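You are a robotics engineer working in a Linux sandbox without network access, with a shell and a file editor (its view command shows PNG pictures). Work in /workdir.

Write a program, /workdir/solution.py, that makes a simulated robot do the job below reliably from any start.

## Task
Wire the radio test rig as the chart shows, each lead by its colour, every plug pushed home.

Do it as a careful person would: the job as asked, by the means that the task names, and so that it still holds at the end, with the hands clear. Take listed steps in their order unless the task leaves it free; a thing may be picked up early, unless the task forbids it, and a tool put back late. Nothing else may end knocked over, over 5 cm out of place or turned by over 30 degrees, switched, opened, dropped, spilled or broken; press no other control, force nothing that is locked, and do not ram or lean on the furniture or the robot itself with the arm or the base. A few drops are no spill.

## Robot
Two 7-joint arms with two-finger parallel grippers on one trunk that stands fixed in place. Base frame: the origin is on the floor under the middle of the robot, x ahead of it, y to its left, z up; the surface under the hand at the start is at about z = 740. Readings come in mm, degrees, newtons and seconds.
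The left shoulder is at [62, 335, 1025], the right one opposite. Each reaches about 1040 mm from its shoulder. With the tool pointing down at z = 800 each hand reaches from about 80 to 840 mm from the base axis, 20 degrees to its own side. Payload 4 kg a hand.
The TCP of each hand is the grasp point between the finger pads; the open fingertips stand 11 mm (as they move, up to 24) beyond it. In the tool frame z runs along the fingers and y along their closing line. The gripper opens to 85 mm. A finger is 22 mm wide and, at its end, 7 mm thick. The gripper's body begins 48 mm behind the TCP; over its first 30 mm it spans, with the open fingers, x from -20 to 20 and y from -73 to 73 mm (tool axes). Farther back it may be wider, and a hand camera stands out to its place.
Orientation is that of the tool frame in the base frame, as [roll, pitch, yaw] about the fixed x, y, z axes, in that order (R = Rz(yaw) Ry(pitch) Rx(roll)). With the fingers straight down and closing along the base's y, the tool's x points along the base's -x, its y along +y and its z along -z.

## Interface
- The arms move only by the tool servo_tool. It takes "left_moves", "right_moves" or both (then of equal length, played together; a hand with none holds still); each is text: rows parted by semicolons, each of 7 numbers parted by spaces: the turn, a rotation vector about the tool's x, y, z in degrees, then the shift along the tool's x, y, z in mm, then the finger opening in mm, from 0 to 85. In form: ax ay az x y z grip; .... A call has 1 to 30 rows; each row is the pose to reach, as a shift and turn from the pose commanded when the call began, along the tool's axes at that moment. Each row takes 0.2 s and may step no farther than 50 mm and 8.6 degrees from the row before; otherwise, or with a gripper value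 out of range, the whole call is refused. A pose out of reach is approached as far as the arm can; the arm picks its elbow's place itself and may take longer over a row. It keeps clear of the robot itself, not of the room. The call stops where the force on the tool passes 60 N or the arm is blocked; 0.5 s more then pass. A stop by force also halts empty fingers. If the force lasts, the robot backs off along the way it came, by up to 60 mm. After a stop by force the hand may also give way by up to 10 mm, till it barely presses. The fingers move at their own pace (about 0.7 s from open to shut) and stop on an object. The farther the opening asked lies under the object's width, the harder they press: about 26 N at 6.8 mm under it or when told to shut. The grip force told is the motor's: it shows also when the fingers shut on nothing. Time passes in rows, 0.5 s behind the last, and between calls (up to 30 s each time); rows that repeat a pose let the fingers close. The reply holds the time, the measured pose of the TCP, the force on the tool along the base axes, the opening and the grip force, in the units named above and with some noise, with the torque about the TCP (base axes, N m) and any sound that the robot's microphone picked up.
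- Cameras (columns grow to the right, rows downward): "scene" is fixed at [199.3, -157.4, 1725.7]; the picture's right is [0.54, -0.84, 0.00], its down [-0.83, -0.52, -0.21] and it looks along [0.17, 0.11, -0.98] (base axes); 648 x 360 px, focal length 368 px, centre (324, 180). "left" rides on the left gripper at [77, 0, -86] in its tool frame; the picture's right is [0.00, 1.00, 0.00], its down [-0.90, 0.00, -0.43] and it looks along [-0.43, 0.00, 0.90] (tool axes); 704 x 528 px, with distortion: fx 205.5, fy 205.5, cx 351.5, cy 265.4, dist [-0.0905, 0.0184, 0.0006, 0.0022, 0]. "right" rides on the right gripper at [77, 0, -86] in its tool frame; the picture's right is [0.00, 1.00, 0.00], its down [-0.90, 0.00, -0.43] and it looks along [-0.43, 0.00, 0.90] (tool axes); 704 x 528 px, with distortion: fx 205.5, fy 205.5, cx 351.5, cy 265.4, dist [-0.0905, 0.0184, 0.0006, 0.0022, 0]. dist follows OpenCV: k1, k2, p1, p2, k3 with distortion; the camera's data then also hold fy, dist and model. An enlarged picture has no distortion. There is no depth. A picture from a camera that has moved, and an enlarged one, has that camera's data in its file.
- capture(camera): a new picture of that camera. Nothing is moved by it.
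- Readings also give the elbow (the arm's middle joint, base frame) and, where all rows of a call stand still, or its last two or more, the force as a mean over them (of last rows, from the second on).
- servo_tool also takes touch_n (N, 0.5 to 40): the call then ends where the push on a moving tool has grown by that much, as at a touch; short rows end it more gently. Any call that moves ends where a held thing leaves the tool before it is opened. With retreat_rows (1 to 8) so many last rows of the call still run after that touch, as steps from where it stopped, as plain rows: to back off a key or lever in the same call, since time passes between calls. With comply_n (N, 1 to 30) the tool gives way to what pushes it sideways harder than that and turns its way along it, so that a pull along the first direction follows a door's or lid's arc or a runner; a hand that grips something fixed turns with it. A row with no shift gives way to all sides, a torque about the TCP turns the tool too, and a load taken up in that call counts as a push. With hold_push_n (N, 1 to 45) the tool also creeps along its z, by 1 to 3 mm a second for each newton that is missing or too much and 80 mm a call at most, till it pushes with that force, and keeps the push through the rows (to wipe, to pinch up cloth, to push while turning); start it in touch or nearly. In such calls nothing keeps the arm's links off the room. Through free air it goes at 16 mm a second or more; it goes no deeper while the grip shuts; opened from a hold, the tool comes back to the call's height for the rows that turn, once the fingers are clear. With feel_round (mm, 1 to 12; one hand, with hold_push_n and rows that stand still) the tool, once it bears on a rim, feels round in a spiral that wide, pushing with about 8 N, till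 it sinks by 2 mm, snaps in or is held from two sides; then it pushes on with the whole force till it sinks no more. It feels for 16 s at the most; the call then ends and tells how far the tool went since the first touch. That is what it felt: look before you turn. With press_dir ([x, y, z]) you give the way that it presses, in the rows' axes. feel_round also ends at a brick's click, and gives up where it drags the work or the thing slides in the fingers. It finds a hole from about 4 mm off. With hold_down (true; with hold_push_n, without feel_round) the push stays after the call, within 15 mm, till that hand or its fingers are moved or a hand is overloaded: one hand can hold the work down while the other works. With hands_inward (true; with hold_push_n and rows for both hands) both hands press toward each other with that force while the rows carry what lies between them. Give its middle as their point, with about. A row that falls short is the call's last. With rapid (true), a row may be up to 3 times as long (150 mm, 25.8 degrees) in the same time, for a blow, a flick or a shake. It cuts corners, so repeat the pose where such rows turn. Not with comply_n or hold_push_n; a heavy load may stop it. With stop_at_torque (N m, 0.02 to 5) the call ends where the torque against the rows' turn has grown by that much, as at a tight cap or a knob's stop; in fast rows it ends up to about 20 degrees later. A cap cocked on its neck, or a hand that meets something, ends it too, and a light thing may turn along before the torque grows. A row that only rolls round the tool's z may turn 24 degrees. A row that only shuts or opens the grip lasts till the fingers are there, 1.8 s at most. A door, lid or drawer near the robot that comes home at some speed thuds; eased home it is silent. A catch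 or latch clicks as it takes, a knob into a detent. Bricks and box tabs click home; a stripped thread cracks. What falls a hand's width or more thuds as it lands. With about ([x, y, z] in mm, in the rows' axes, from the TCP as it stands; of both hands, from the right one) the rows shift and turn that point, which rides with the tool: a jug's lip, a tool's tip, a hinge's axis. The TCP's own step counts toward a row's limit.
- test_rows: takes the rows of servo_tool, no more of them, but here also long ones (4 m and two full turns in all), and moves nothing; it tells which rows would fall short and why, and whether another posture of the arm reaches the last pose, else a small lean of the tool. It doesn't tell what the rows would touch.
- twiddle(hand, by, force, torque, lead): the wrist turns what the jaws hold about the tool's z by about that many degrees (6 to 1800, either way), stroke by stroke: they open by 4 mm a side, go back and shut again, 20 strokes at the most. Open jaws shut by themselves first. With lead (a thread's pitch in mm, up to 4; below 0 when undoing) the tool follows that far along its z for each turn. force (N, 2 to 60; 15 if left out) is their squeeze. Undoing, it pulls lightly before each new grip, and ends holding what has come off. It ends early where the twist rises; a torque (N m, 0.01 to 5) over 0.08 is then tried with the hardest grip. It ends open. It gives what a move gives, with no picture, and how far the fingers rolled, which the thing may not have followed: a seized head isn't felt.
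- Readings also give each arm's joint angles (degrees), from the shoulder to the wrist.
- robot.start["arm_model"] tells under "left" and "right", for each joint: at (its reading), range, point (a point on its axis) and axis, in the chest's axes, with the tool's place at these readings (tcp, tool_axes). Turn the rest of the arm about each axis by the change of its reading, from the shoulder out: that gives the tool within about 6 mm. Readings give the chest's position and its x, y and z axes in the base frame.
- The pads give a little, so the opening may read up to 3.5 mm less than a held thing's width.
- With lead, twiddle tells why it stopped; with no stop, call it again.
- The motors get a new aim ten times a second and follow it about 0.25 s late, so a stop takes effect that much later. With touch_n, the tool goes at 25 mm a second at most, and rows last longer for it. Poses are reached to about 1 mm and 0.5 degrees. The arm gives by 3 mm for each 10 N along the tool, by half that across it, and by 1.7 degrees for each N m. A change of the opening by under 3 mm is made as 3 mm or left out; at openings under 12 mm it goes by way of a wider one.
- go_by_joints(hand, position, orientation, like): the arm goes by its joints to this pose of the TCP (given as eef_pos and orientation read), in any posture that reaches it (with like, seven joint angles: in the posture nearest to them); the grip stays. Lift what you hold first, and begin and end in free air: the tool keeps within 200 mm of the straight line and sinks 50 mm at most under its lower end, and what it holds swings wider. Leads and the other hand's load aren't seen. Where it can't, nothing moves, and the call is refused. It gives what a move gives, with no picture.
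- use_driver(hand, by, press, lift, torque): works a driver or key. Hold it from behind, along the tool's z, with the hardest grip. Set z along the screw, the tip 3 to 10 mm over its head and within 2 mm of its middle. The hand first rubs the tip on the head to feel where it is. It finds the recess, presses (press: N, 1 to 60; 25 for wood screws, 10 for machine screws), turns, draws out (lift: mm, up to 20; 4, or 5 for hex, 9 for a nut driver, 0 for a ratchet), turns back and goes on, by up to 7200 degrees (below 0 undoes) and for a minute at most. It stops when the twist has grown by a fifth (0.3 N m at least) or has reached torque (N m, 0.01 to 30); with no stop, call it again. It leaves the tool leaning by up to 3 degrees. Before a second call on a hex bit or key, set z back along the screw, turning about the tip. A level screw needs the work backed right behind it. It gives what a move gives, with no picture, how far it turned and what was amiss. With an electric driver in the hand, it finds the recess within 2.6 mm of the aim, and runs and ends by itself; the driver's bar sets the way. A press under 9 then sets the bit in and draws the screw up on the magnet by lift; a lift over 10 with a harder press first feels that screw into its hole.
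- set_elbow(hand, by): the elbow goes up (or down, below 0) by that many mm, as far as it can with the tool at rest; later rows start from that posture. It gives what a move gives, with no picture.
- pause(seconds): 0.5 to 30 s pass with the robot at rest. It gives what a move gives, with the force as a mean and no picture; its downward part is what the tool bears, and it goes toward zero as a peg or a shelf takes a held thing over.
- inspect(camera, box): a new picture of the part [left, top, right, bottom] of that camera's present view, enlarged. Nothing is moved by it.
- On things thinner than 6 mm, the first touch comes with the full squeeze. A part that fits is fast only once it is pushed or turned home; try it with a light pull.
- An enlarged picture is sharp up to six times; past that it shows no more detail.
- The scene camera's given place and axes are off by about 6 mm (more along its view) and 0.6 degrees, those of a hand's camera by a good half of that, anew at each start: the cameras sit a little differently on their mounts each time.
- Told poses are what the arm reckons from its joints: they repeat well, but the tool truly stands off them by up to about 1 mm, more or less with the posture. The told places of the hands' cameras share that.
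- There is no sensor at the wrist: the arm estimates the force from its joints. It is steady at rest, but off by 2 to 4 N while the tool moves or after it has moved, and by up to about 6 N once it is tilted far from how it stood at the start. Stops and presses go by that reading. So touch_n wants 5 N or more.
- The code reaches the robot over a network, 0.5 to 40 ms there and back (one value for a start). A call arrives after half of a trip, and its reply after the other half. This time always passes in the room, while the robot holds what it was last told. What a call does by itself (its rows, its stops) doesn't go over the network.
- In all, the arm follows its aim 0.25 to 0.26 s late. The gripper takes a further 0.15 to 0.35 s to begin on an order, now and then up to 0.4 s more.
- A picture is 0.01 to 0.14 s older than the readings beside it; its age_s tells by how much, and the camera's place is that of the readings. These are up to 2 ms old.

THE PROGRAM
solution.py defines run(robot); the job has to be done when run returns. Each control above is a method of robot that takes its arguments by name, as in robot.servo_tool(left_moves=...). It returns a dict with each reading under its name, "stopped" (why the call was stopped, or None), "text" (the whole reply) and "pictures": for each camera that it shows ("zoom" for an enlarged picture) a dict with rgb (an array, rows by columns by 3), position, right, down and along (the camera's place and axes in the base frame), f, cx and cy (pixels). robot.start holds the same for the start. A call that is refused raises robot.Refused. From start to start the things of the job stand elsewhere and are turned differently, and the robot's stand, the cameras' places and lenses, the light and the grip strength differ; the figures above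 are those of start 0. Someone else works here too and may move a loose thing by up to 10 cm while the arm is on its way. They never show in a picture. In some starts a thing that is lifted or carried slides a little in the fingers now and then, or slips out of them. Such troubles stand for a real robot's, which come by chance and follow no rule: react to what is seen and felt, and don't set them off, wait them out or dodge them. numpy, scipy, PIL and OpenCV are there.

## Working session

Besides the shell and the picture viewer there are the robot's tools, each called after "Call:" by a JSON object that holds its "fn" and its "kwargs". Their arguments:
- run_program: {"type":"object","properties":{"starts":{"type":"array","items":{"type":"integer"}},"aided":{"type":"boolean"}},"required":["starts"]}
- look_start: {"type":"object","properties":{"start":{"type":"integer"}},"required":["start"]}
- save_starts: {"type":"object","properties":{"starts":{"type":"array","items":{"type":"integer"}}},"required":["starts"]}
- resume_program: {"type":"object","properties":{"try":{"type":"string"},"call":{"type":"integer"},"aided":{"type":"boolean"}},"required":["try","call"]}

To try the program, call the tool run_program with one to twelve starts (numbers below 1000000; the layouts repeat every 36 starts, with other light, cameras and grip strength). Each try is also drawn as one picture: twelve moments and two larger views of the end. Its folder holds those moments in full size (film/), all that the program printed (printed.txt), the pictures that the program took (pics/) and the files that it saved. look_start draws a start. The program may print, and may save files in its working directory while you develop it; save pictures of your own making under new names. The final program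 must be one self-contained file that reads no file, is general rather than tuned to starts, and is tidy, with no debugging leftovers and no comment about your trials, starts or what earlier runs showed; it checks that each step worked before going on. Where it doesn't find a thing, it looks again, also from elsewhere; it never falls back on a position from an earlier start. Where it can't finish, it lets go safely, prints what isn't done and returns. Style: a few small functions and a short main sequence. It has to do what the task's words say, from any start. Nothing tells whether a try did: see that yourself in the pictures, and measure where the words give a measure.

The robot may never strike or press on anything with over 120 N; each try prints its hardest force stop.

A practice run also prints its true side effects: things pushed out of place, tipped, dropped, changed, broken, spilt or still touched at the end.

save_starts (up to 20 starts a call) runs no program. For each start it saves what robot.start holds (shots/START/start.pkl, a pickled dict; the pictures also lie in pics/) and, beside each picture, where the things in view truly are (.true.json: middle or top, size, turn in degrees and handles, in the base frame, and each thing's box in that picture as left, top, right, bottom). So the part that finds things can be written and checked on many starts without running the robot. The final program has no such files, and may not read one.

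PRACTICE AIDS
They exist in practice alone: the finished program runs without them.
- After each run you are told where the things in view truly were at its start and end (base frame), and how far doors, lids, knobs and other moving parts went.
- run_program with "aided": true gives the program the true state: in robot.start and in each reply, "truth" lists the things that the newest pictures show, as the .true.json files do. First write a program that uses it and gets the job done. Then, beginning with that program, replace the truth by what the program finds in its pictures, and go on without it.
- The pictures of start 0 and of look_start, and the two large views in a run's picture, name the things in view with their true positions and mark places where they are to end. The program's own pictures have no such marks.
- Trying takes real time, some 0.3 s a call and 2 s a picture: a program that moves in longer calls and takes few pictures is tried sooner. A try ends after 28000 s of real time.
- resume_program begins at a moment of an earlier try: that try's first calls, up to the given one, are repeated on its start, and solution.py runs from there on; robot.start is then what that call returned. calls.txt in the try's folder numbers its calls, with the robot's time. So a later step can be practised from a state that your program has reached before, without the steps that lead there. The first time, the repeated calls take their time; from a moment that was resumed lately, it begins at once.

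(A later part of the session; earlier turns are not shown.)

Call:
{"fn": "run_program", "kwargs": {"starts": [57618,57636,57698,57719,57775,57801,57840,57880,57901,57954,57976,58029]}}

```text
start 57618: the program ran to its end; ended at 1124 s after 857 calls; force stops 0; side effects: none; picture: runs/043_start57618/film.png
truly, at the start (base frame, mm): yellow lead middle [290.0, -96.0, 742.0]; yellow plug middle [383.0, -85.0, 744.0], turned -85.0 degrees; yellow plug middle [387.0, -127.0, 744.0], turned -85.0 degrees; blue lead middle [303.0, 172.0, 743.0]; blue plug middle [402.0, 194.0, 744.0], turned -89.0 degrees; blue plug middle [400.0, 153.0, 744.0], turned -91.0 degrees; white lead middle [248.0, -272.0, 742.0]; white plug middle [347.0, -256.0, 744.0], turned -92.0 degrees; white plug middle [345.0, -297.0, 744.0], turned -92.0 degrees; green lead middle [331.0, -13.0, 742.0]; green plug middle [431.0, -1.0, 744.0], turned -95.0 degrees; green plug middle [427.0, -43.0, 744.0], turned -95.0 degrees; red lead middle [273.0, 121.0, 742.0]; red plug middle [369.0, 113.0, 744.0], turned -107.0 degrees; red plug middle [365.0, 74.0, 744.0], turned -107.0 degrees; orange lead middle [244.0, -152.0, 742.0]
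truly, at the end (base frame, mm): yellow lead middle [376.0, 74.0, 753.0]; yellow plug middle [458.0, 18.0, 767.0], turned -90.0 degrees; yellow plug middle [458.0, 125.0, 767.0], turned -90.0 degrees; blue lead middle [428.0, 52.0, 760.0]; blue plug middle [458.0, -9.0, 767.0], turned -90.0 degrees; blue plug middle [458.0, 180.0, 767.0], turned -90.0 degrees; white lead middle [377.0, -103.0, 756.0]; white plug middle [458.0, -170.0, 767.0], turned -90.0 degrees; white plug middle [458.0, -36.0, 767.0], turned -90.0 degrees; green lead middle [371.0, -12.0, 750.0]; green plug middle [458.0, 70.0, 767.0], turned -90.0 degrees; green plug middle [458.0, -64.0, 767.0], turned -90.0 degrees; red lead middle [379.0, -171.0, 756.0]; red plug middle [458.0, -280.0, 767.0], turned -90.0 degrees; red plug middle [458.0, -90.0, 767.0], turned -90.0 degrees; orange lead middle [364.0, -175.0, 754.0]
All twelve plugs are home.

start 57636: the program ran to its end; ended at 561 s after 403 calls; force stops 0; side effects: none; picture: runs/043_start57636/film.png
truly, at the start (base frame, mm): yellow lead middle [389.0, -154.0, 742.0]; yellow plug middle [479.0, -112.0, 744.0], turned -77.0 degrees; yellow plug middle [489.0, -153.0, 744.0], turned -77.0 degrees; blue lead middle [341.0, 141.0, 742.0]; blue plug middle [440.0, 156.0, 744.0], turned -94.0 degrees; blue plug middle [438.0, 114.0, 744.0], turned -94.0 degrees; white lead middle [328.0, -333.0, 742.0]; white plug middle [424.0, -304.0, 744.0], turned -85.0 degrees; white plug middle [428.0, -346.0, 744.0], turned -85.0 degrees; green lead middle [331.0, -77.0, 742.0]; green plug middle [425.0, -51.0, 744.0], turned -80.0 degrees; green plug middle [432.0, -93.0, 744.0], turned -80.0 degrees; red lead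 middle [261.0, -80.0, 742.0]; red plug middle [360.0, -64.0, 744.0], turned -93.0 degrees; red plug middle [358.0, -106.0, 744.0], turned -93.0 degrees; orange lead middle [319.0, -182.0, 743.0]
truly, at the end (base frame, mm): yellow lead middle [425.0, 23.0, 751.0]; yellow plug middle [508.0, -32.0, 767.0], turned -90.0 degrees; yellow plug middle [508.0, 75.0, 767.0], turned -90.0 degrees; blue lead middle [438.0, 36.0, 757.0]; blue plug middle [508.0, -59.0, 767.0], turned -90.0 degrees; blue plug middle [508.0, 130.0, 767.0], turned -90.0 degrees; white lead middle [427.0, -153.0, 753.0]; white plug middle [508.0, -220.0, 767.0], turned -90.0 degrees; white plug middle [508.0, -86.0, 767.0], turned -90.0 degrees; green lead middle [416.0, -43.0, 755.0]; green plug middle [508.0, 20.0, 767.0], turned -90.0 degrees; green plug middle [508.0, -113.0, 767.0], turned -90.0 degrees; red lead middle [437.0, -235.0, 758.0]; red plug middle [508.0, -330.0, 767.0], turned -90.0 degrees; red plug middle [508.0, -141.0, 767.0], turned -90.0 degrees; orange lead middle [500.0, -239.0, 789.0]
All twelve plugs are home.

start 57698: the program ran to its end; ended at 548 s after 422 calls; force stops 0; side effects: none; picture: runs/043_start57698/film.png
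truly, at the start (base frame, mm): yellow lead middle [380.0, -80.0, 742.0]; yellow plug middle [480.0, -74.0, 744.0], turned -98.0 degrees; yellow plug middle [473.0, -115.0, 744.0], turned -98.0 degrees; blue lead middle [372.0, 154.0, 742.0]; blue plug middle [466.0, 192.0, 744.0], turned -79.0 degrees; blue plug middle [471.0, 151.0, 744.0], turned -80.0 degrees; white lead middle [379.0, -248.0, 742.0]; white plug middle [479.0, -244.0, 744.0], turned -99.0 degrees; white plug middle [472.0, -285.0, 744.0], turned -99.0 degrees; green lead middle [353.0, 55.0, 742.0]; green plug middle [445.0, 13.0, 744.0], turned -126.0 degrees; green plug middle [419.0, -21.0, 744.0], turned -127.0 degrees; red lead middle [320.0, 94.0, 743.0]; red plug middle [416.0, 94.0, 744.0], turned -103.0 degrees; red plug middle [415.0, 53.0, 745.0], turned -106.0 degrees; orange lead middle [332.0, -192.0, 742.0]
truly, at the end (base frame, mm): yellow lead middle [424.0, 70.0, 753.0]; yellow plug middle [508.0, 17.0, 767.0], turned -90.0 degrees; yellow plug middle [508.0, 125.0, 767.0], turned -90.0 degrees; blue lead middle [423.0, 85.0, 755.0]; blue plug middle [508.0, 180.0, 767.0], turned -90.0 degrees; blue plug middle [508.0, -10.0, 767.0], turned -90.0 degrees; white lead middle [427.0, -104.0, 755.0]; white plug middle [508.0, -170.0, 767.0], turned -90.0 degrees; white plug middle [508.0, -36.0, 767.0], turned -90.0 degrees; green lead middle [416.0, 3.0, 752.0]; green plug middle [508.0, 70.0, 767.0], turned -90.0 degrees; green plug middle [508.0, -63.0, 767.0], turned -90.0 degrees; red lead middle [437.0, -185.0, 758.0]; red plug middle [508.0, -280.0, 767.0], turned -90.0 degrees; red plug middle [508.0, -90.0, 767.0], turned -90.0 degrees; orange lead middle [414.0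, -171.0, 752.0]
All twelve plugs are home.

start 57719: the program ran to its end; ended at 663 s after 477 calls; force stops 0; side effects: none; picture: runs/043_start57719/film.png
truly, at the start (base frame, mm): yellow lead middle [254.0, -99.0, 742.0]; yellow plug middle [349.0, -66.0, 744.0], turned -83.0 degrees; yellow plug middle [354.0, -108.0, 745.0], turned -83.0 degrees; blue lead middle [241.0, 139.0, 742.0]; blue plug middle [338.0, 163.0, 744.0], turned -88.0 degrees; blue plug middle [339.0, 121.0, 744.0], turned -88.0 degrees; white lead middle [234.0, -226.0, 742.0]; white plug middle [334.0, -226.0, 744.0], turned -102.0 degrees; white plug middle [326.0, -267.0, 744.0], turned -102.0 degrees; green lead middle [329.0, 11.0, 742.0]; green plug middle [429.0, 20.0, 744.0], turned -97.0 degrees; green plug middle [424.0, -22.0, 744.0], turned -97.0 degrees; red lead middle [309.0, 117.0, 742.0]; red plug middle [409.0, 110.0, 744.0], turned -106.0 degrees; red plug middle [398.0, 70.0, 744.0], turned -106.0 degrees; orange lead middle [303.0, -140.0, 742.0]
truly, at the end (base frame, mm): yellow lead middle [406.0, 22.0, 763.0]; yellow plug middle [458.0, 17.0, 767.0], turned -90.0 degrees; yellow plug middle [458.0, 125.0, 767.0], turned -90.0 degrees; blue lead middle [375.0, 89.0, 755.0]; blue plug middle [458.0, 180.0, 767.0], turned -90.0 degrees; blue plug middle [458.0, -10.0, 767.0], turned 90.0 degrees; white lead middle [377.0, -103.0, 755.0]; white plug middle [458.0, -170.0, 767.0], turned -90.0 degrees; white plug middle [458.0, -36.0, 767.0], turned -90.0 degrees; green lead middle [366.0, 3.0, 751.0]; green plug middle [458.0, 70.0, 767.0], turned -90.0 degrees; green plug middle [458.0, -64.0, 767.0], turned -90.0 degrees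; red lead middle [388.0, -183.0, 761.0]; red plug middle [458.0, -280.0, 767.0], turned -90.0 degrees; red plug middle [458.0, -90.0, 767.0], turned -90.0 degrees; orange lead middle [400.0, -123.0, 758.0]
All twelve plugs are home.

start 57775: the program ran to its end; ended at 744 s after 566 calls; force stops 0; side effects: none; picture: runs/043_start57775/film.png
truly, at the start (base frame, mm): yellow lead middle [257.0, -71.0, 742.0]; yellow plug middle [357.0, -73.0, 744.0], turned -103.0 degrees; yellow plug middle [348.0, -114.0, 744.0], turned -103.0 degrees; blue lead middle [335.0, 187.0, 742.0]; blue plug middle [435.0, 192.0, 744.0], turned -99.0 degrees; blue plug middle [429.0, 151.0, 744.0], turned -99.0 degrees; white lead middle [340.0, -211.0, 743.0]; white plug middle [431.0, -252.0, 744.0], turned -126.0 degrees; white plug middle [407.0, -286.0, 744.0], turned -126.0 degrees; green lead middle [322.0, -25.0, 742.0]; green plug middle [405.0, 17.0, 744.0], turned -61.0 degrees; green plug middle [425.0, -20.0, 744.0], turned -61.0 degrees; red lead middle [267.0, 151.0, 742.0]; red plug middle [359.0, 111.0, 744.0], turned -126.0 degrees; red plug middle [334.0, 77.0, 744.0], turned -126.0 degrees; orange lead middle [335.0, -222.0, 743.0]
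truly, at the end (base frame, mm): yellow lead middle [373.0, 70.0, 754.0]; yellow plug middle [458.0, 18.0, 767.0], turned -90.0 degrees; yellow plug middle [458.0, 125.0, 767.0], turned -90.0 degrees; blue lead middle [373.0, 86.0, 755.0]; blue plug middle [458.0, 180.0, 767.0], turned -90.0 degrees; blue plug middle [458.0, -9.0, 767.0], turned -90.0 degrees; white lead middle [373.0, -93.0, 760.0]; white plug middle [458.0, -36.0, 767.0], turned -90.0 degrees; white plug middle [458.0, -170.0, 767.0], turned 90.0 degrees; green lead middle [367.0, 13.0, 751.0]; green plug middle [458.0, 70.0, 767.0], turned -90.0 degrees; green plug middle [458.0, -64.0, 767.0], turned -90.0 degrees; red lead middle [388.0, -183.0, 757.0]; red plug middle [458.0, -280.0, 767.0], turned -90.0 degrees; red plug middle [458.0, -90.0, 767.0], turned -90.0 degrees; orange lead middle [366.0, -180.0, 753.0]
All twelve plugs are home.

start 57801: the program ran to its end; ended at 714 s after 546 calls; force stops 0; side effects: none; picture: runs/043_start57801/film.png
truly, at the start (base frame, mm): yellow lead middle [385.0, -82.0, 742.0]; yellow plug middle [486.0, -77.0, 744.0], turned -103.0 degrees; yellow plug middle [477.0, -118.0, 744.0], turned -103.0 degrees; blue lead middle [382.0, 182.0, 742.0]; blue plug middle [477.0, 216.0, 744.0], turned -83.0 degrees; blue plug middle [482.0, 174.0, 744.0], turned -83.0 degrees; white lead middle [242.0, -167.0, 741.0]; white plug middle [337.0, -136.0, 744.0], turned -84.0 degrees; white plug middle [341.0, -177.0, 745.0], turned -84.0 degrees; green lead middle [392.0, -21.0, 742.0]; green plug middle [489.0, 4.0, 744.0], turned -88.0 degrees; green plug middle [490.0, -38.0, 744.0], turned -88.0 degrees; red lead middle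 [321.0, 113.0, 742.0]; red plug middle [415.0, 77.0, 744.0], turned -123.0 degrees; red plug middle [392.0, 42.0, 744.0], turned -123.0 degrees; orange lead middle [333.0, -159.0, 742.0]
truly, at the end (base frame, mm): yellow lead middle [466.0, 107.0, 762.0]; yellow plug middle [508.0, 18.0, 767.0], turned -90.0 degrees; yellow plug middle [508.0, 125.0, 767.0], turned -90.0 degrees; blue lead middle [437.0, 85.0, 757.0]; blue plug middle [508.0, -10.0, 767.0], turned -90.0 degrees; blue plug middle [508.0, 180.0, 767.0], turned -90.0 degrees; white lead middle [417.0, -101.0, 753.0]; white plug middle [508.0, -36.0, 767.0], turned -90.0 degrees; white plug middle [508.0, -170.0, 767.0], turned -90.0 degrees; green lead middle [416.0, 3.0, 752.0]; green plug middle [508.0, 70.0, 767.0], turned -90.0 degrees; green plug middle [508.0, -63.0, 767.0], turned -90.0 degrees; red lead middle [438.0, -185.0, 755.0]; red plug middle [508.0, -280.0, 767.0], turned -90.0 degrees; red plug middle [508.0, -90.0, 767.0], turned -90.0 degrees; orange lead middle [437.0, -205.0, 759.0]
All twelve plugs are home.

start 57840: the program ran to its end; ended at 648 s after 487 calls; force stops 0; side effects: none; picture: runs/043_start57840/film.png
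truly, at the start (base frame, mm): yellow lead middle [475.0, -135.0, 742.0]; yellow plug middle [554.0, -75.0, 744.0], turned -65.0 degrees; yellow plug middle [572.0, -113.0, 744.0], turned -65.0 degrees; blue lead middle [424.0, 141.0, 742.0]; blue plug middle [490.0, 199.0, 744.0], turned -73.0 degrees; blue plug middle [532.0, 166.0, 744.0], turned -65.0 degrees; white lead middle [416.0, -292.0, 742.0]; white plug middle [511.0, -263.0, 744.0], turned -85.0 degrees; white plug middle [515.0, -305.0, 744.0], turned -85.0 degrees; green lead middle [469.0, 36.0, 742.0]; green plug middle [570.0, 20.0, 744.0], turned -118.0 degrees; green plug middle [550.0, -17.0, 744.0], turned -118.0 degrees; red lead middle [434.0, 101.0, 743.0]; red plug middle [532.0, 85.0, 744.0], turned -110.0 degrees; red plug middle [519.0, 47.0, 744.0], turned -111.0 degrees; orange lead middle [363.0, -58.0, 742.0]
truly, at the end (base frame, mm): yellow lead middle [524.0, 74.0, 754.0]; yellow plug middle [608.0, 18.0, 767.0], turned -90.0 degrees; yellow plug middle [608.0, 125.0, 767.0], turned -90.0 degrees; blue lead middle [556.0, 47.0, 767.0]; blue plug middle [608.0, 180.0, 767.0], turned -90.0 degrees; blue plug middle [608.0, -9.0, 767.0], turned -90.0 degrees; white lead middle [527.0, -103.0, 754.0]; white plug middle [608.0, -170.0, 767.0], turned -90.0 degrees; white plug middle [608.0, -36.0, 767.0], turned -90.0 degrees; green lead middle [517.0, -2.0, 751.0]; green plug middle [608.0, 70.0, 767.0], turned -90.0 degrees; green plug middle [608.0, -63.0, 767.0], turned -90.0 degrees; red lead middle [560.0, -147.0, 771.0]; red plug middle [608.0, -280.0, 767.0], turned -90.0 degrees; red plug middle [608.0, -90.0, 767.0], turned -90.0 degrees; orange lead middle [526.0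, -174.0, 753.0]
All twelve plugs are home.

start 57880: the program ran to its end; ended at 501 s after 370 calls; force stops 0; side effects: none; picture: runs/043_start57880/film.png
truly, at the start (base frame, mm): yellow lead middle [301.0, -171.0, 742.0]; yellow plug middle [400.0, -157.0, 744.0], turned -94.0 degrees; yellow plug middle [397.0, -199.0, 744.0], turned -94.0 degrees; blue lead middle [309.0, 99.0, 742.0]; blue plug middle [408.0, 112.0, 744.0], turned -95.0 degrees; blue plug middle [405.0, 70.0, 744.0], turned -95.0 degrees; white lead middle [337.0, -410.0, 742.0]; white plug middle [433.0, -384.0, 744.0], turned -87.0 degrees; white plug middle [436.0, -425.0, 744.0], turned -87.0 degrees; green lead middle [275.0, -111.0, 743.0]; green plug middle [371.0, -81.0, 744.0], turned -85.0 degrees; green plug middle [374.0, -123.0, 744.0], turned -84.0 degrees; red lead middle [331.0, -86.0, 742.0]; red plug middle [426.0, -53.0, 744.0], turned -83.0 degrees; red plug middle [431.0, -95.0, 744.0], turned -83.0 degrees; orange lead middle [321.0, -283.0, 742.0]
truly, at the end (base frame, mm): yellow lead middle [373.0, -30.0, 756.0]; yellow plug middle [458.0, -82.0, 767.0], turned -90.0 degrees; yellow plug middle [458.0, 25.0, 767.0], turned -90.0 degrees; blue lead middle [388.0, -14.0, 755.0]; blue plug middle [458.0, -109.0, 767.0], turned -91.0 degrees; blue plug middle [458.0, 80.0, 767.0], turned -90.0 degrees; white lead middle [377.0, -203.0, 755.0]; white plug middle [458.0, -270.0, 767.0], turned -90.0 degrees; white plug middle [458.0, -136.0, 767.0], turned -90.0 degrees; green lead middle [367.0, -95.0, 751.0]; green plug middle [458.0, -30.0, 767.0], turned -90.0 degrees; green plug middle [458.0, -163.0, 767.0], turned -90.0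 degrees; red lead middle [388.0, -286.0, 760.0]; red plug middle [458.0, -380.0, 767.0], turned -90.0 degrees; red plug middle [458.0, -190.0, 767.0], turned -90.0 degrees; orange lead middle [364.0, -270.0, 752.0]
All twelve plugs are home.

start 57901: the program ran to its end; ended at 634 s after 488 calls; force stops 0; side effects: none; picture: runs/043_start57901/film.png
truly, at the start (base frame, mm): yellow lead middle [380.0, -70.0, 742.0]; yellow plug middle [479.0, -81.0, 744.0], turned -108.0 degrees; yellow plug middle [466.0, -121.0, 744.0], turned -108.0 degrees; blue lead middle [343.0, 133.0, 742.0]; blue plug middle [426.0, 192.0, 744.0], turned -66.0 degrees; blue plug middle [439.0, 154.0, 744.0], turned -68.0 degrees; white lead middle [259.0, -222.0, 742.0]; white plug middle [352.0, -183.0, 744.0], turned -79.0 degrees; white plug middle [360.0, -224.0, 744.0], turned -79.0 degrees; green lead middle [393.0, 5.0, 742.0]; green plug middle [492.0, 18.0, 744.0], turned -94.0 degrees; green plug middle [489.0, -24.0, 744.0], turned -94.0 degrees; red lead middle [308.0, 60.0, 742.0]; red plug middle [402.0, 90.0, 744.0], turned -76.0 degrees; red plug middle [405.0, 76.0, 744.0], turned -75.0 degrees; orange lead middle [350.0, -163.0, 743.0]
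truly, at the end (base frame, mm): yellow lead middle [423.0, 70.0, 754.0]; yellow plug middle [508.0, 17.0, 767.0], turned -90.0 degrees; yellow plug middle [508.0, 125.0, 767.0], turned -90.0 degrees; blue lead middle [436.0, 86.0, 759.0]; blue plug middle [508.0, -9.0, 767.0], turned -90.0 degrees; blue plug middle [508.0, 180.0, 767.0], turned -90.0 degrees; white lead middle [416.0, -105.0, 753.0]; white plug middle [508.0, -36.0, 767.0], turned -90.0 degrees; white plug middle [508.0, -170.0, 767.0], turned -90.0 degrees; green lead middle [416.0, 3.0, 752.0]; green plug middle [508.0, 70.0, 767.0], turned -90.0 degrees; green plug middle [508.0, -64.0, 767.0], turned -90.0 degrees; red lead middle [438.0, -186.0, 759.0]; red plug middle [508.0, -280.0, 767.0], turned -90.0 degrees; red plug middle [508.0, -90.0, 767.0], turned -90.0 degrees; orange lead middle [414.0, -171.0, 753.0]
All twelve plugs are home.

start 57954: the program ran to its end; ended at 707 s after 511 calls; force stops 0; side effects: none; picture: runs/043_start57954/film.png
truly, at the start (base frame, mm): yellow lead middle [337.0, -130.0, 742.0]; yellow plug middle [424.0, -81.0, 744.0], turned -73.0 degrees; yellow plug middle [437.0, -121.0, 744.0], turned -73.0 degrees; blue lead middle [280.0, 147.0, 742.0]; blue plug middle [378.0, 171.0, 744.0], turned -88.0 degrees; blue plug middle [379.0, 129.0, 744.0], turned -88.0 degrees; white lead middle [252.0, -221.0, 742.0]; white plug middle [351.0, -235.0, 744.0], turned -110.0 degrees; white plug middle [337.0, -274.0, 744.0], turned -110.0 degrees; green lead middle [317.0, -45.0, 742.0]; green plug middle [404.0, 6.0, 744.0], turned -71.0 degrees; green plug middle [417.0, -34.0, 744.0], turned -71.0 degrees; red lead middle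 [253.0, 25.0, 742.0]; red plug middle [351.0, 42.0, 744.0], turned -92.0 degrees; red plug middle [350.0, 0.0, 744.0], turned -92.0 degrees; orange lead middle [240.0, -77.0, 743.0]
truly, at the end (base frame, mm): yellow lead middle [394.0, 27.0, 758.0]; yellow plug middle [458.0, 125.0, 767.0], turned -90.0 degrees; yellow plug middle [458.0, 17.0, 767.0], turned -90.0 degrees; blue lead middle [373.0, 86.0, 753.0]; blue plug middle [458.0, 180.0, 767.0], turned -90.0 degrees; blue plug middle [458.0, -9.0, 767.0], turned -90.0 degrees; white lead middle [377.0, -102.0, 756.0]; white plug middle [458.0, -170.0, 767.0], turned -90.0 degrees; white plug middle [458.0, -36.0, 767.0], turned -90.0 degrees; green lead middle [367.0, 3.0, 749.0]; green plug middle [458.0, 70.0, 767.0], turned -90.0 degrees; green plug middle [458.0, -63.0, 767.0], turned -89.0 degrees; red lead middle [407.0, -184.0, 758.0]; red plug middle [458.0, -280.0, 767.0], turned -90.0 degrees; red plug middle [458.0, -90.0, 767.0], turned -90.0 degrees; orange lead middle [412.0, -119.0, 762.0]
All twelve plugs are home.

start 57976: the program ran to its end; ended at 497 s after 373 calls; force stops 0; side effects: none; picture: runs/043_start57976/film.png
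truly, at the start (base frame, mm): yellow lead middle [344.0, -163.0, 742.0]; yellow plug middle [430.0, -113.0, 744.0], turned -71.0 degrees; yellow plug middle [444.0, -152.0, 744.0], turned -71.0 degrees; blue lead middle [297.0, 44.0, 742.0]; blue plug middle [373.0, 110.0, 744.0], turned -61.0 degrees; blue plug middle [393.0, 73.0, 744.0], turned -61.0 degrees; white lead middle [303.0, -287.0, 742.0]; white plug middle [398.0, -317.0, 744.0], turned -119.0 degrees; white plug middle [378.0, -353.0, 744.0], turned -119.0 degrees; green lead middle [323.0, -77.0, 742.0]; green plug middle [412.0, -31.0, 744.0], turned -75.0 degrees; green plug middle [424.0, -72.0, 744.0], turned -75.0 degrees; red lead middle [374.0, 15.0, 742.0]; red plug middle [470.0, 45.0, 744.0], turned -85.0 degrees; red plug middle [474.0, 3.0, 744.0], turned -85.0 degrees; orange lead middle [393.0, -251.0, 742.0]
truly, at the end (base frame, mm): yellow lead middle [424.0, 20.0, 755.0]; yellow plug middle [508.0, -32.0, 767.0], turned -90.0 degrees; yellow plug middle [508.0, 75.0, 767.0], turned -90.0 degrees; blue lead middle [423.0, 36.0, 753.0]; blue plug middle [508.0, 130.0, 767.0], turned -90.0 degrees; blue plug middle [508.0, -59.0, 767.0], turned -91.0 degrees; white lead middle [427.0, -153.0, 755.0]; white plug middle [508.0, -220.0, 767.0], turned -90.0 degrees; white plug middle [508.0, -86.0, 767.0], turned -90.0 degrees; green lead middle [416.0, -47.0, 751.0]; green plug middle [508.0, 20.0, 767.0], turned -90.0 degrees; green plug middle [508.0, -113.0, 767.0], turned -90.0 degrees; red lead middle [437.0, -235.0, 758.0]; red plug middle [508.0, -330.0, 767.0], turned -90.0 degrees; red plug middle [508.0, -141.0, 767.0], turned -90.0 degrees; orange lead middle [414.0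, -223.0, 752.0]
All twelve plugs are home.

start 58029: the program ran to its end; ended at 857 s after 647 calls; force stops 0; side effects: none; picture: runs/043_start58029/film.png
truly, at the start (base frame, mm): yellow lead middle [327.0, -47.0, 742.0]; yellow plug middle [415.0, -90.0, 745.0], turned -126.0 degrees; yellow plug middle [396.0, -119.0, 744.0], turned -126.0 degrees; blue lead middle [322.0, 156.0, 742.0]; blue plug middle [408.0, 207.0, 744.0], turned -72.0 degrees; blue plug middle [422.0, 167.0, 744.0], turned -72.0 degrees; white lead middle [261.0, -224.0, 742.0]; white plug middle [355.0, -187.0, 744.0], turned -80.0 degrees; white plug middle [360.0, -229.0, 745.0], turned -80.0 degrees; green lead middle [389.0, -35.0, 742.0]; green plug middle [490.0, -42.0, 744.0], turned -106.0 degrees; green plug middle [477.0, -81.0, 744.0], turned -107.0 degrees; red lead middle [293.0, 32.0, 742.0]; red plug middle [394.0, 42.0, 744.0], turned -93.0 degrees; red plug middle [388.0, 6.0, 744.0], turned -95.0 degrees; orange lead middle [338.0, -224.0, 742.0]
truly, at the end (base frame, mm): yellow lead middle [433.0, 106.0, 763.0]; yellow plug middle [508.0, 18.0, 767.0], turned -90.0 degrees; yellow plug middle [508.0, 125.0, 767.0], turned -90.0 degrees; blue lead middle [437.0, 86.0, 754.0]; blue plug middle [508.0, -9.0, 767.0], turned -90.0 degrees; blue plug middle [508.0, 180.0, 767.0], turned -90.0 degrees; white lead middle [428.0, -103.0, 753.0]; white plug middle [508.0, -170.0, 767.0], turned -90.0 degrees; white plug middle [508.0, -36.0, 767.0], turned -90.0 degrees; green lead middle [417.0, 3.0, 756.0]; green plug middle [508.0, -63.0, 767.0], turned 90.0 degrees; green plug middle [508.0, 70.0, 767.0], turned 90.0 degrees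; red lead middle [439.0, -184.0, 760.0]; red plug middle [508.0, -280.0, 767.0], turned -90.0 degrees; red plug middle [508.0, -90.0, 767.0], turned -90.0 degrees; orange lead middle [414.0, -172.0, 753.0]
All twelve plugs are home.
```

```bash
cd /workdir && python3 endm.py 043 && cmp solution.py tidy_v10.py && echo same && wc -l solution.py && cat endm.py
```

```text
same
1034 solution.py
import sys,glob,json
from PIL import Image, ImageDraw
ds=sorted(glob.glob(f'runs/{sys.argv[1]}_*'))
W,H=330,120
M=Image.new('RGB',(6*W,H*((len(ds)+1)//2)))
for i,d in enumerate(ds):
    z=sorted(glob.glob(d+'/pics/*_zoom.png'),key=lambda p:int(p.split('/')[-1].split('_')[0]))[-3:]
    for k,p in enumerate(z):
        im=Image.open(p).convert('RGB'); w,h=im.size
        im=im.crop((0,int(h*0.2),w,int(h*0.2+w*H/W))).resize((W,H),Image.LANCZOS)
        M.paste(im,((i%2*3+k)*W,i//2*H))
    ImageDraw.Draw(M).text((i%2*3*W+3,i//2*H+H-14),d.split('start')[1],fill='yellow')
M.save('v/a.png')
```

View /workdir/v/a.png

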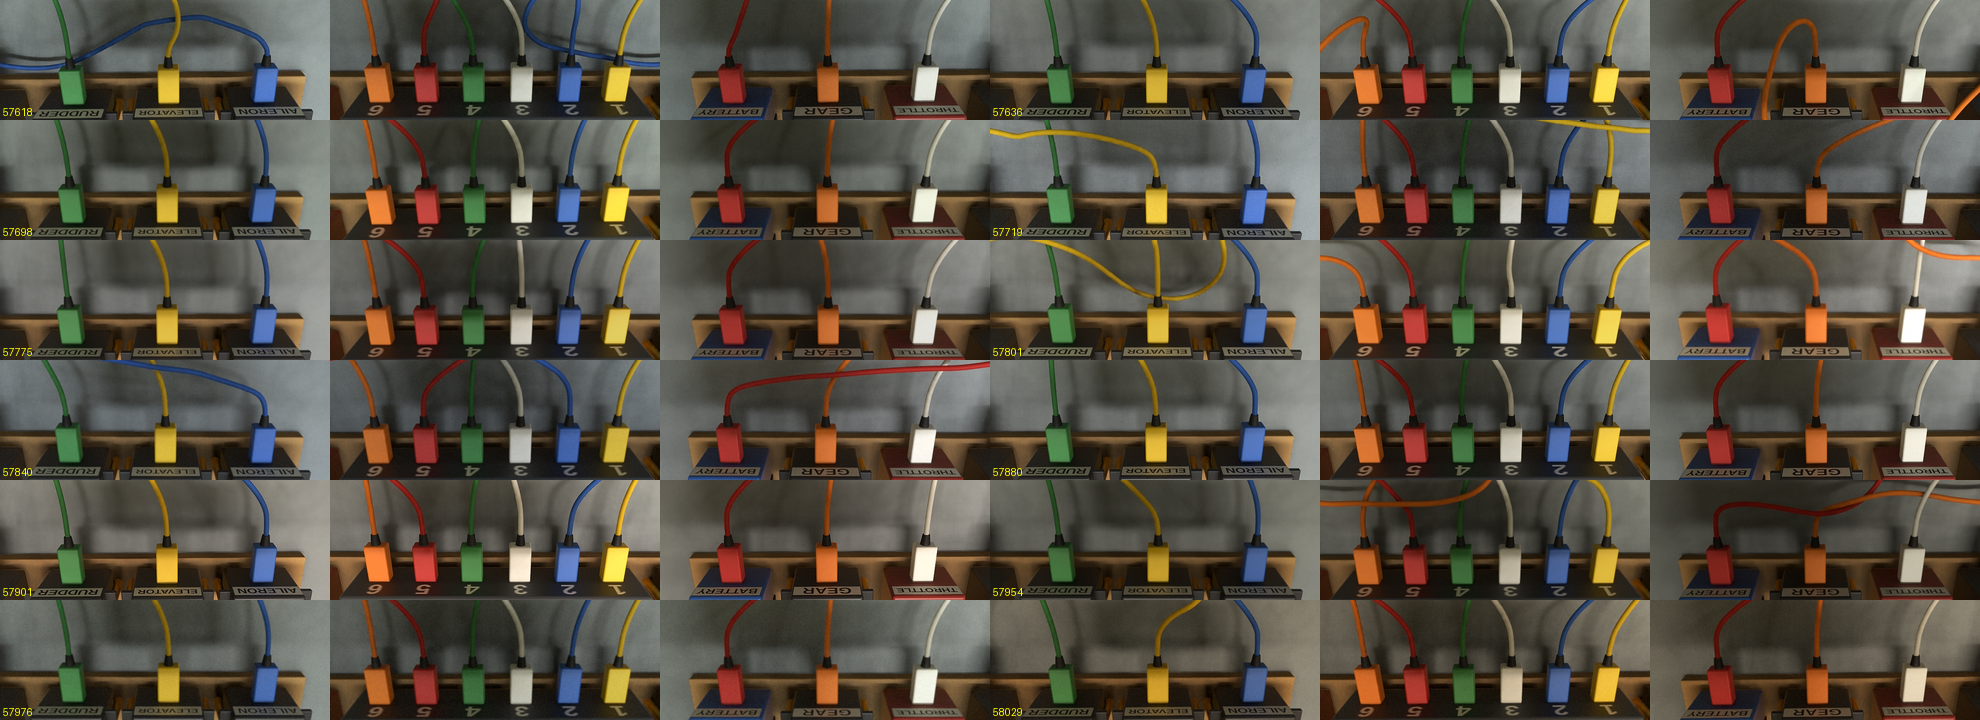

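```bash
cd /workdir && ls -d runs/043_* && ls runs/043_*57636* && ls runs/043_*57636*/pics | tail -12 && cat runs/043_*57636*/printed.txt
```

```text
runs/043_start57618
runs/043_start57636
runs/043_start57698
runs/043_start57719
runs/043_start57775
runs/043_start57801
runs/043_start57840
runs/043_start57880
runs/043_start57901
runs/043_start57954
runs/043_start57976
runs/043_start58029
calls.txt
film
film.png
pics
printed.txt
solution.py
433_zoom.json
433_zoom.png
434_zoom.json
434_zoom.png
435_zoom.json
435_zoom.png
438_zoom.json
438_zoom.png
441_zoom.json
441_zoom.png
444_zoom.json
444_zoom.png
All twelve plugs are home.
```

```bash
cd /workdir && python3 -c "
from PIL import Image
d='runs/043_start57636/pics/'
ims=[Image.open(d+n+'_zoom.png').convert('RGB') for n in ('441','444')]
W=sum(i.size[0] for i in ims);H=max(i.size[1] for i in ims)
M=Image.new('RGB',(W,H));x=0
for i in ims: M.paste(i,(x,0));x+=i.size[0]
M.save('v/b.png');print(M.size)
" && cmp solution.py runs/043_start57636/solution.py && echo 'same as the one run' && grep -nE "open\(|pickle|imwrite|\.save\(|truth|start [0-9]" solution.py; sed -n 1,60p solution.py
```

```text
(1408, 525)
same as the one run
"""Wire the radio test rig as its chart shows, with the hands' cameras as the only eyes."""
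from collections import Counter, namedtuple
from itertools import combinations, permutations

import cv2
import numpy as np
from scipy.optimize import least_squares
from scipy.spatial.transform import Rotation

UP = np.array([0.0, 0.0, 1.0])
BENCH_Z = 740.0

# The rig's frame: origin amid the sockets on their front plane, x into them, y left, z up.
SOCKETS = {"AILERON": 230.0, "ELEVATOR": 175.0, "RUDDER": 120.0,
           "1": 67.5, "2": 40.5, "3": 13.5, "4": -13.5, "5": -40.5, "6": -67.5,
           "THROTTLE": -120.0, "GEAR": -175.0, "BATTERY": -230.0}
RECEIVER = tuple("123456")
GROUPS = (("AILERON", "ELEVATOR", "RUDDER"), RECEIVER, ("THROTTLE", "GEAR", "BATTERY"))
SOCKET_HEIGHT = 27.0
RECEIVER_HEIGHT = 46.0

FINGERTIP = 24.5            # from the TCP, along the tool, with the fingers nearly shut
WRIST = 310.0               # from the TCP back to the wrist's middle
UPPER_ARM, FOREARM = 421.0, 314.0
REACH = (255.0, 705.0)      # comfortable span from the shoulder to the wrist
CROSSING = {"left": 150.0, "right": 170.0}      # how far each hand may go to the side of the parked arm
# Postures in which the hands may turn far both ways, with both elbows to the left, off the wall.
POSTURES = {"left": [-15, 10, -30, 95, -168, -80, -20], "right": [35, 20, 55, 90, 160, -80, 20]}


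class Trouble(Exception):
    """A step did not work out."""


# ---------------------------------------------------------------- geometry

def turn(yaw=0.0, pitch=0.0, roll=0.0):
    return Rotation.from_euler("xyz", [roll, pitch, yaw], degrees=True).as_matrix()


def upright(yaw=0.0, lean=0.0, roll=0.0):
    """Tool axes with the fingers down, leaning toward the heading, and the camera behind them."""
    return turn(yaw, -lean, roll) @ np.diag([-1.0, 1.0, -1.0])


class Frame:
    """A place and its axes (the columns of a matrix)."""

    def __init__(self, at, axes):
        self.at, self.axes = np.array(at, float), np.array(axes, float)

    def __call__(self, points):
        return self.at + np.asarray(points, float) @ self.axes.T

    def __matmul__(self, other):
        return Frame(self(other.at), self.axes @ other.axes)

    def local(self, points):
        return (np.asarray(points, float) - self.at) @ self.axes
```

View /workdir/runs/043_start57636/film.png

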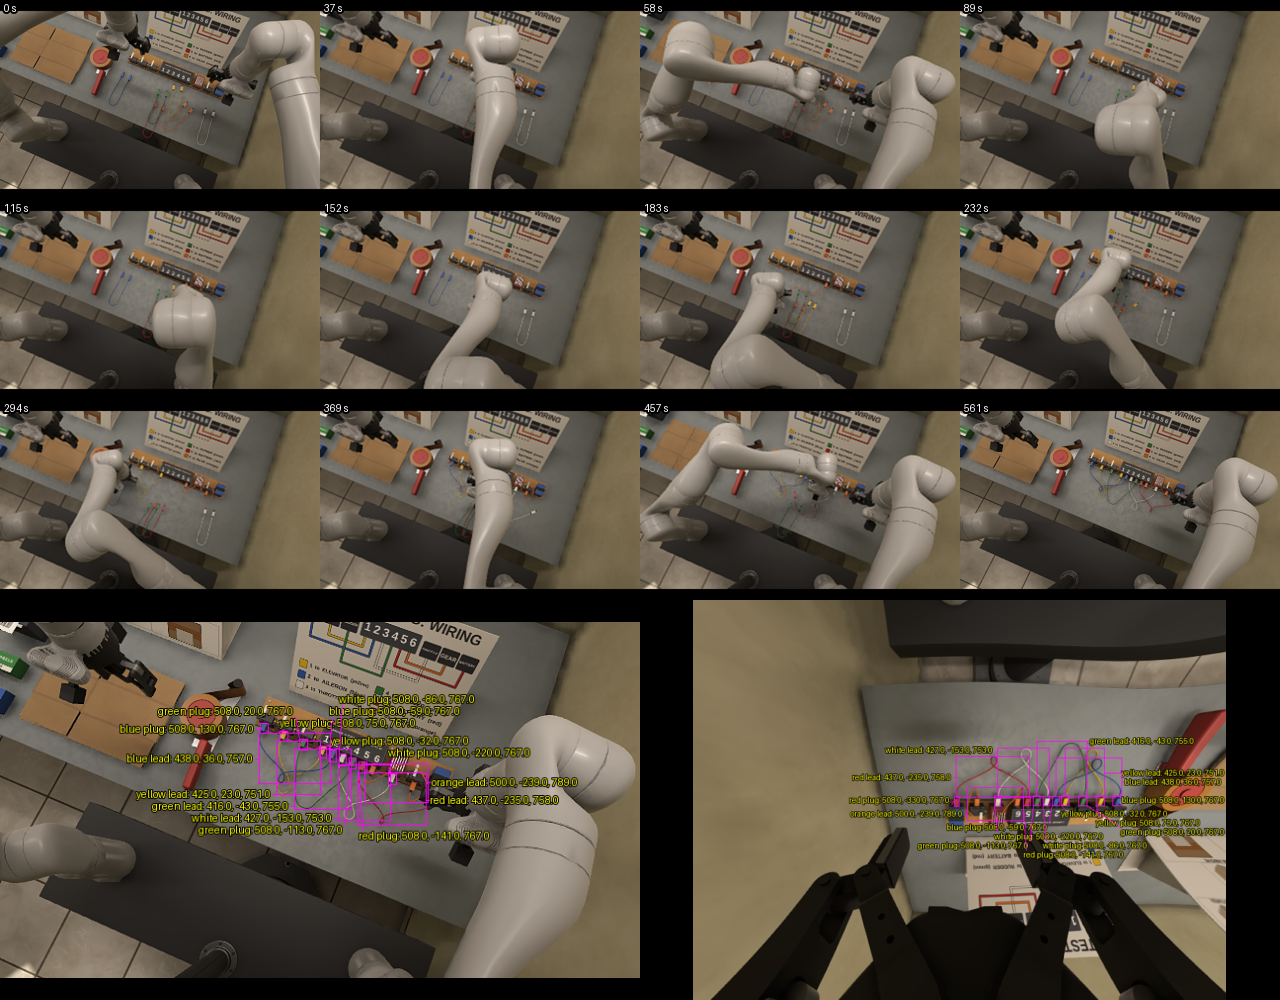

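View /workdir/v/b.png

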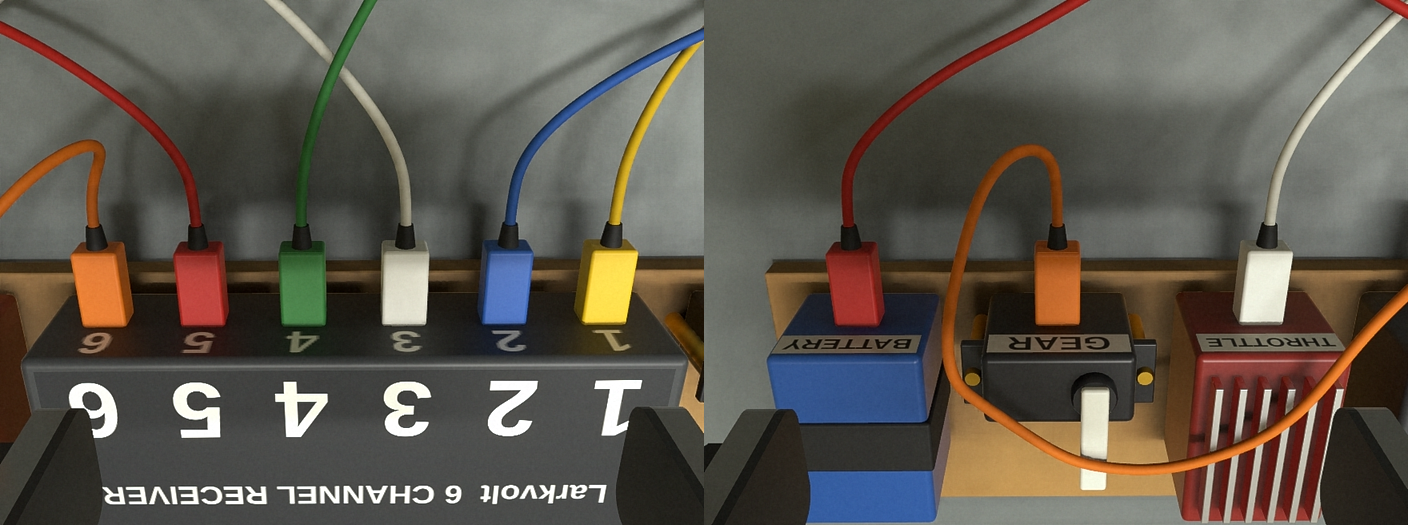

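```bash
cd /workdir && grep -n -i "chart" solution.py && sed -n '/^def run/,$p' solution.py && cat runs/043_*/printed.txt | sort | uniq -c
```

```text
1:"""Wire the radio test rig as its chart shows, with the hands' cameras as the only eyes."""
521:# The wiring chart: the colour of the lead that belongs in each socket.
522:CHART = {"1": "yellow", "ELEVATOR": "yellow", "2": "blue", "AILERON": "blue", "3": "white", "THROTTLE": "white",
547:        self.todo = [name for name in CHART if name not in plugged or not self.occupied(name)]
551:        self.plugs, wanted = [], Counter(CHART[name] for name in self.todo)
561:        return likeness(self.view, self.masks, CHART[name], socket_at(self.rig, name), changes).max() > 0.35
581:        return [socket_at(self.rig, name) for name in CHART if CHART[name] == colour and name not in self.todo]
611:    low, high = sorted(SOCKETS[name] for name in CHART if CHART[name] == colour)
649:    others += [(socket_at(bench.rig, name), 55) for name in CHART if name not in bench.todo]
666:    jobs = [(plug, name) for plug in bench.lead(colour) for name in bench.todo if CHART[name] == colour]
1009:    plugged, tried, mended, todo = set(), [], Counter(), list(CHART)
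def run(robot):
    hands = [Hand(robot, "left"), Hand(robot, "right")]
    try:
        for hand in hands:
            hand.flip_wrist()
        rig = find_rig(hands)
        for hand in hands[::-1]:
            hand.rig = rig = calibrate(take_over(hands, hand), rig)
        todo = wire_up(hands)
        print("Not plugged in: " + ", ".join(todo) if todo else "All twelve plugs are home.")
        hands[0].park()
    except (Trouble, robot.Refused) as trouble:
        print("The wiring is not finished:", trouble)
     12 All twelve plugs are home.
```

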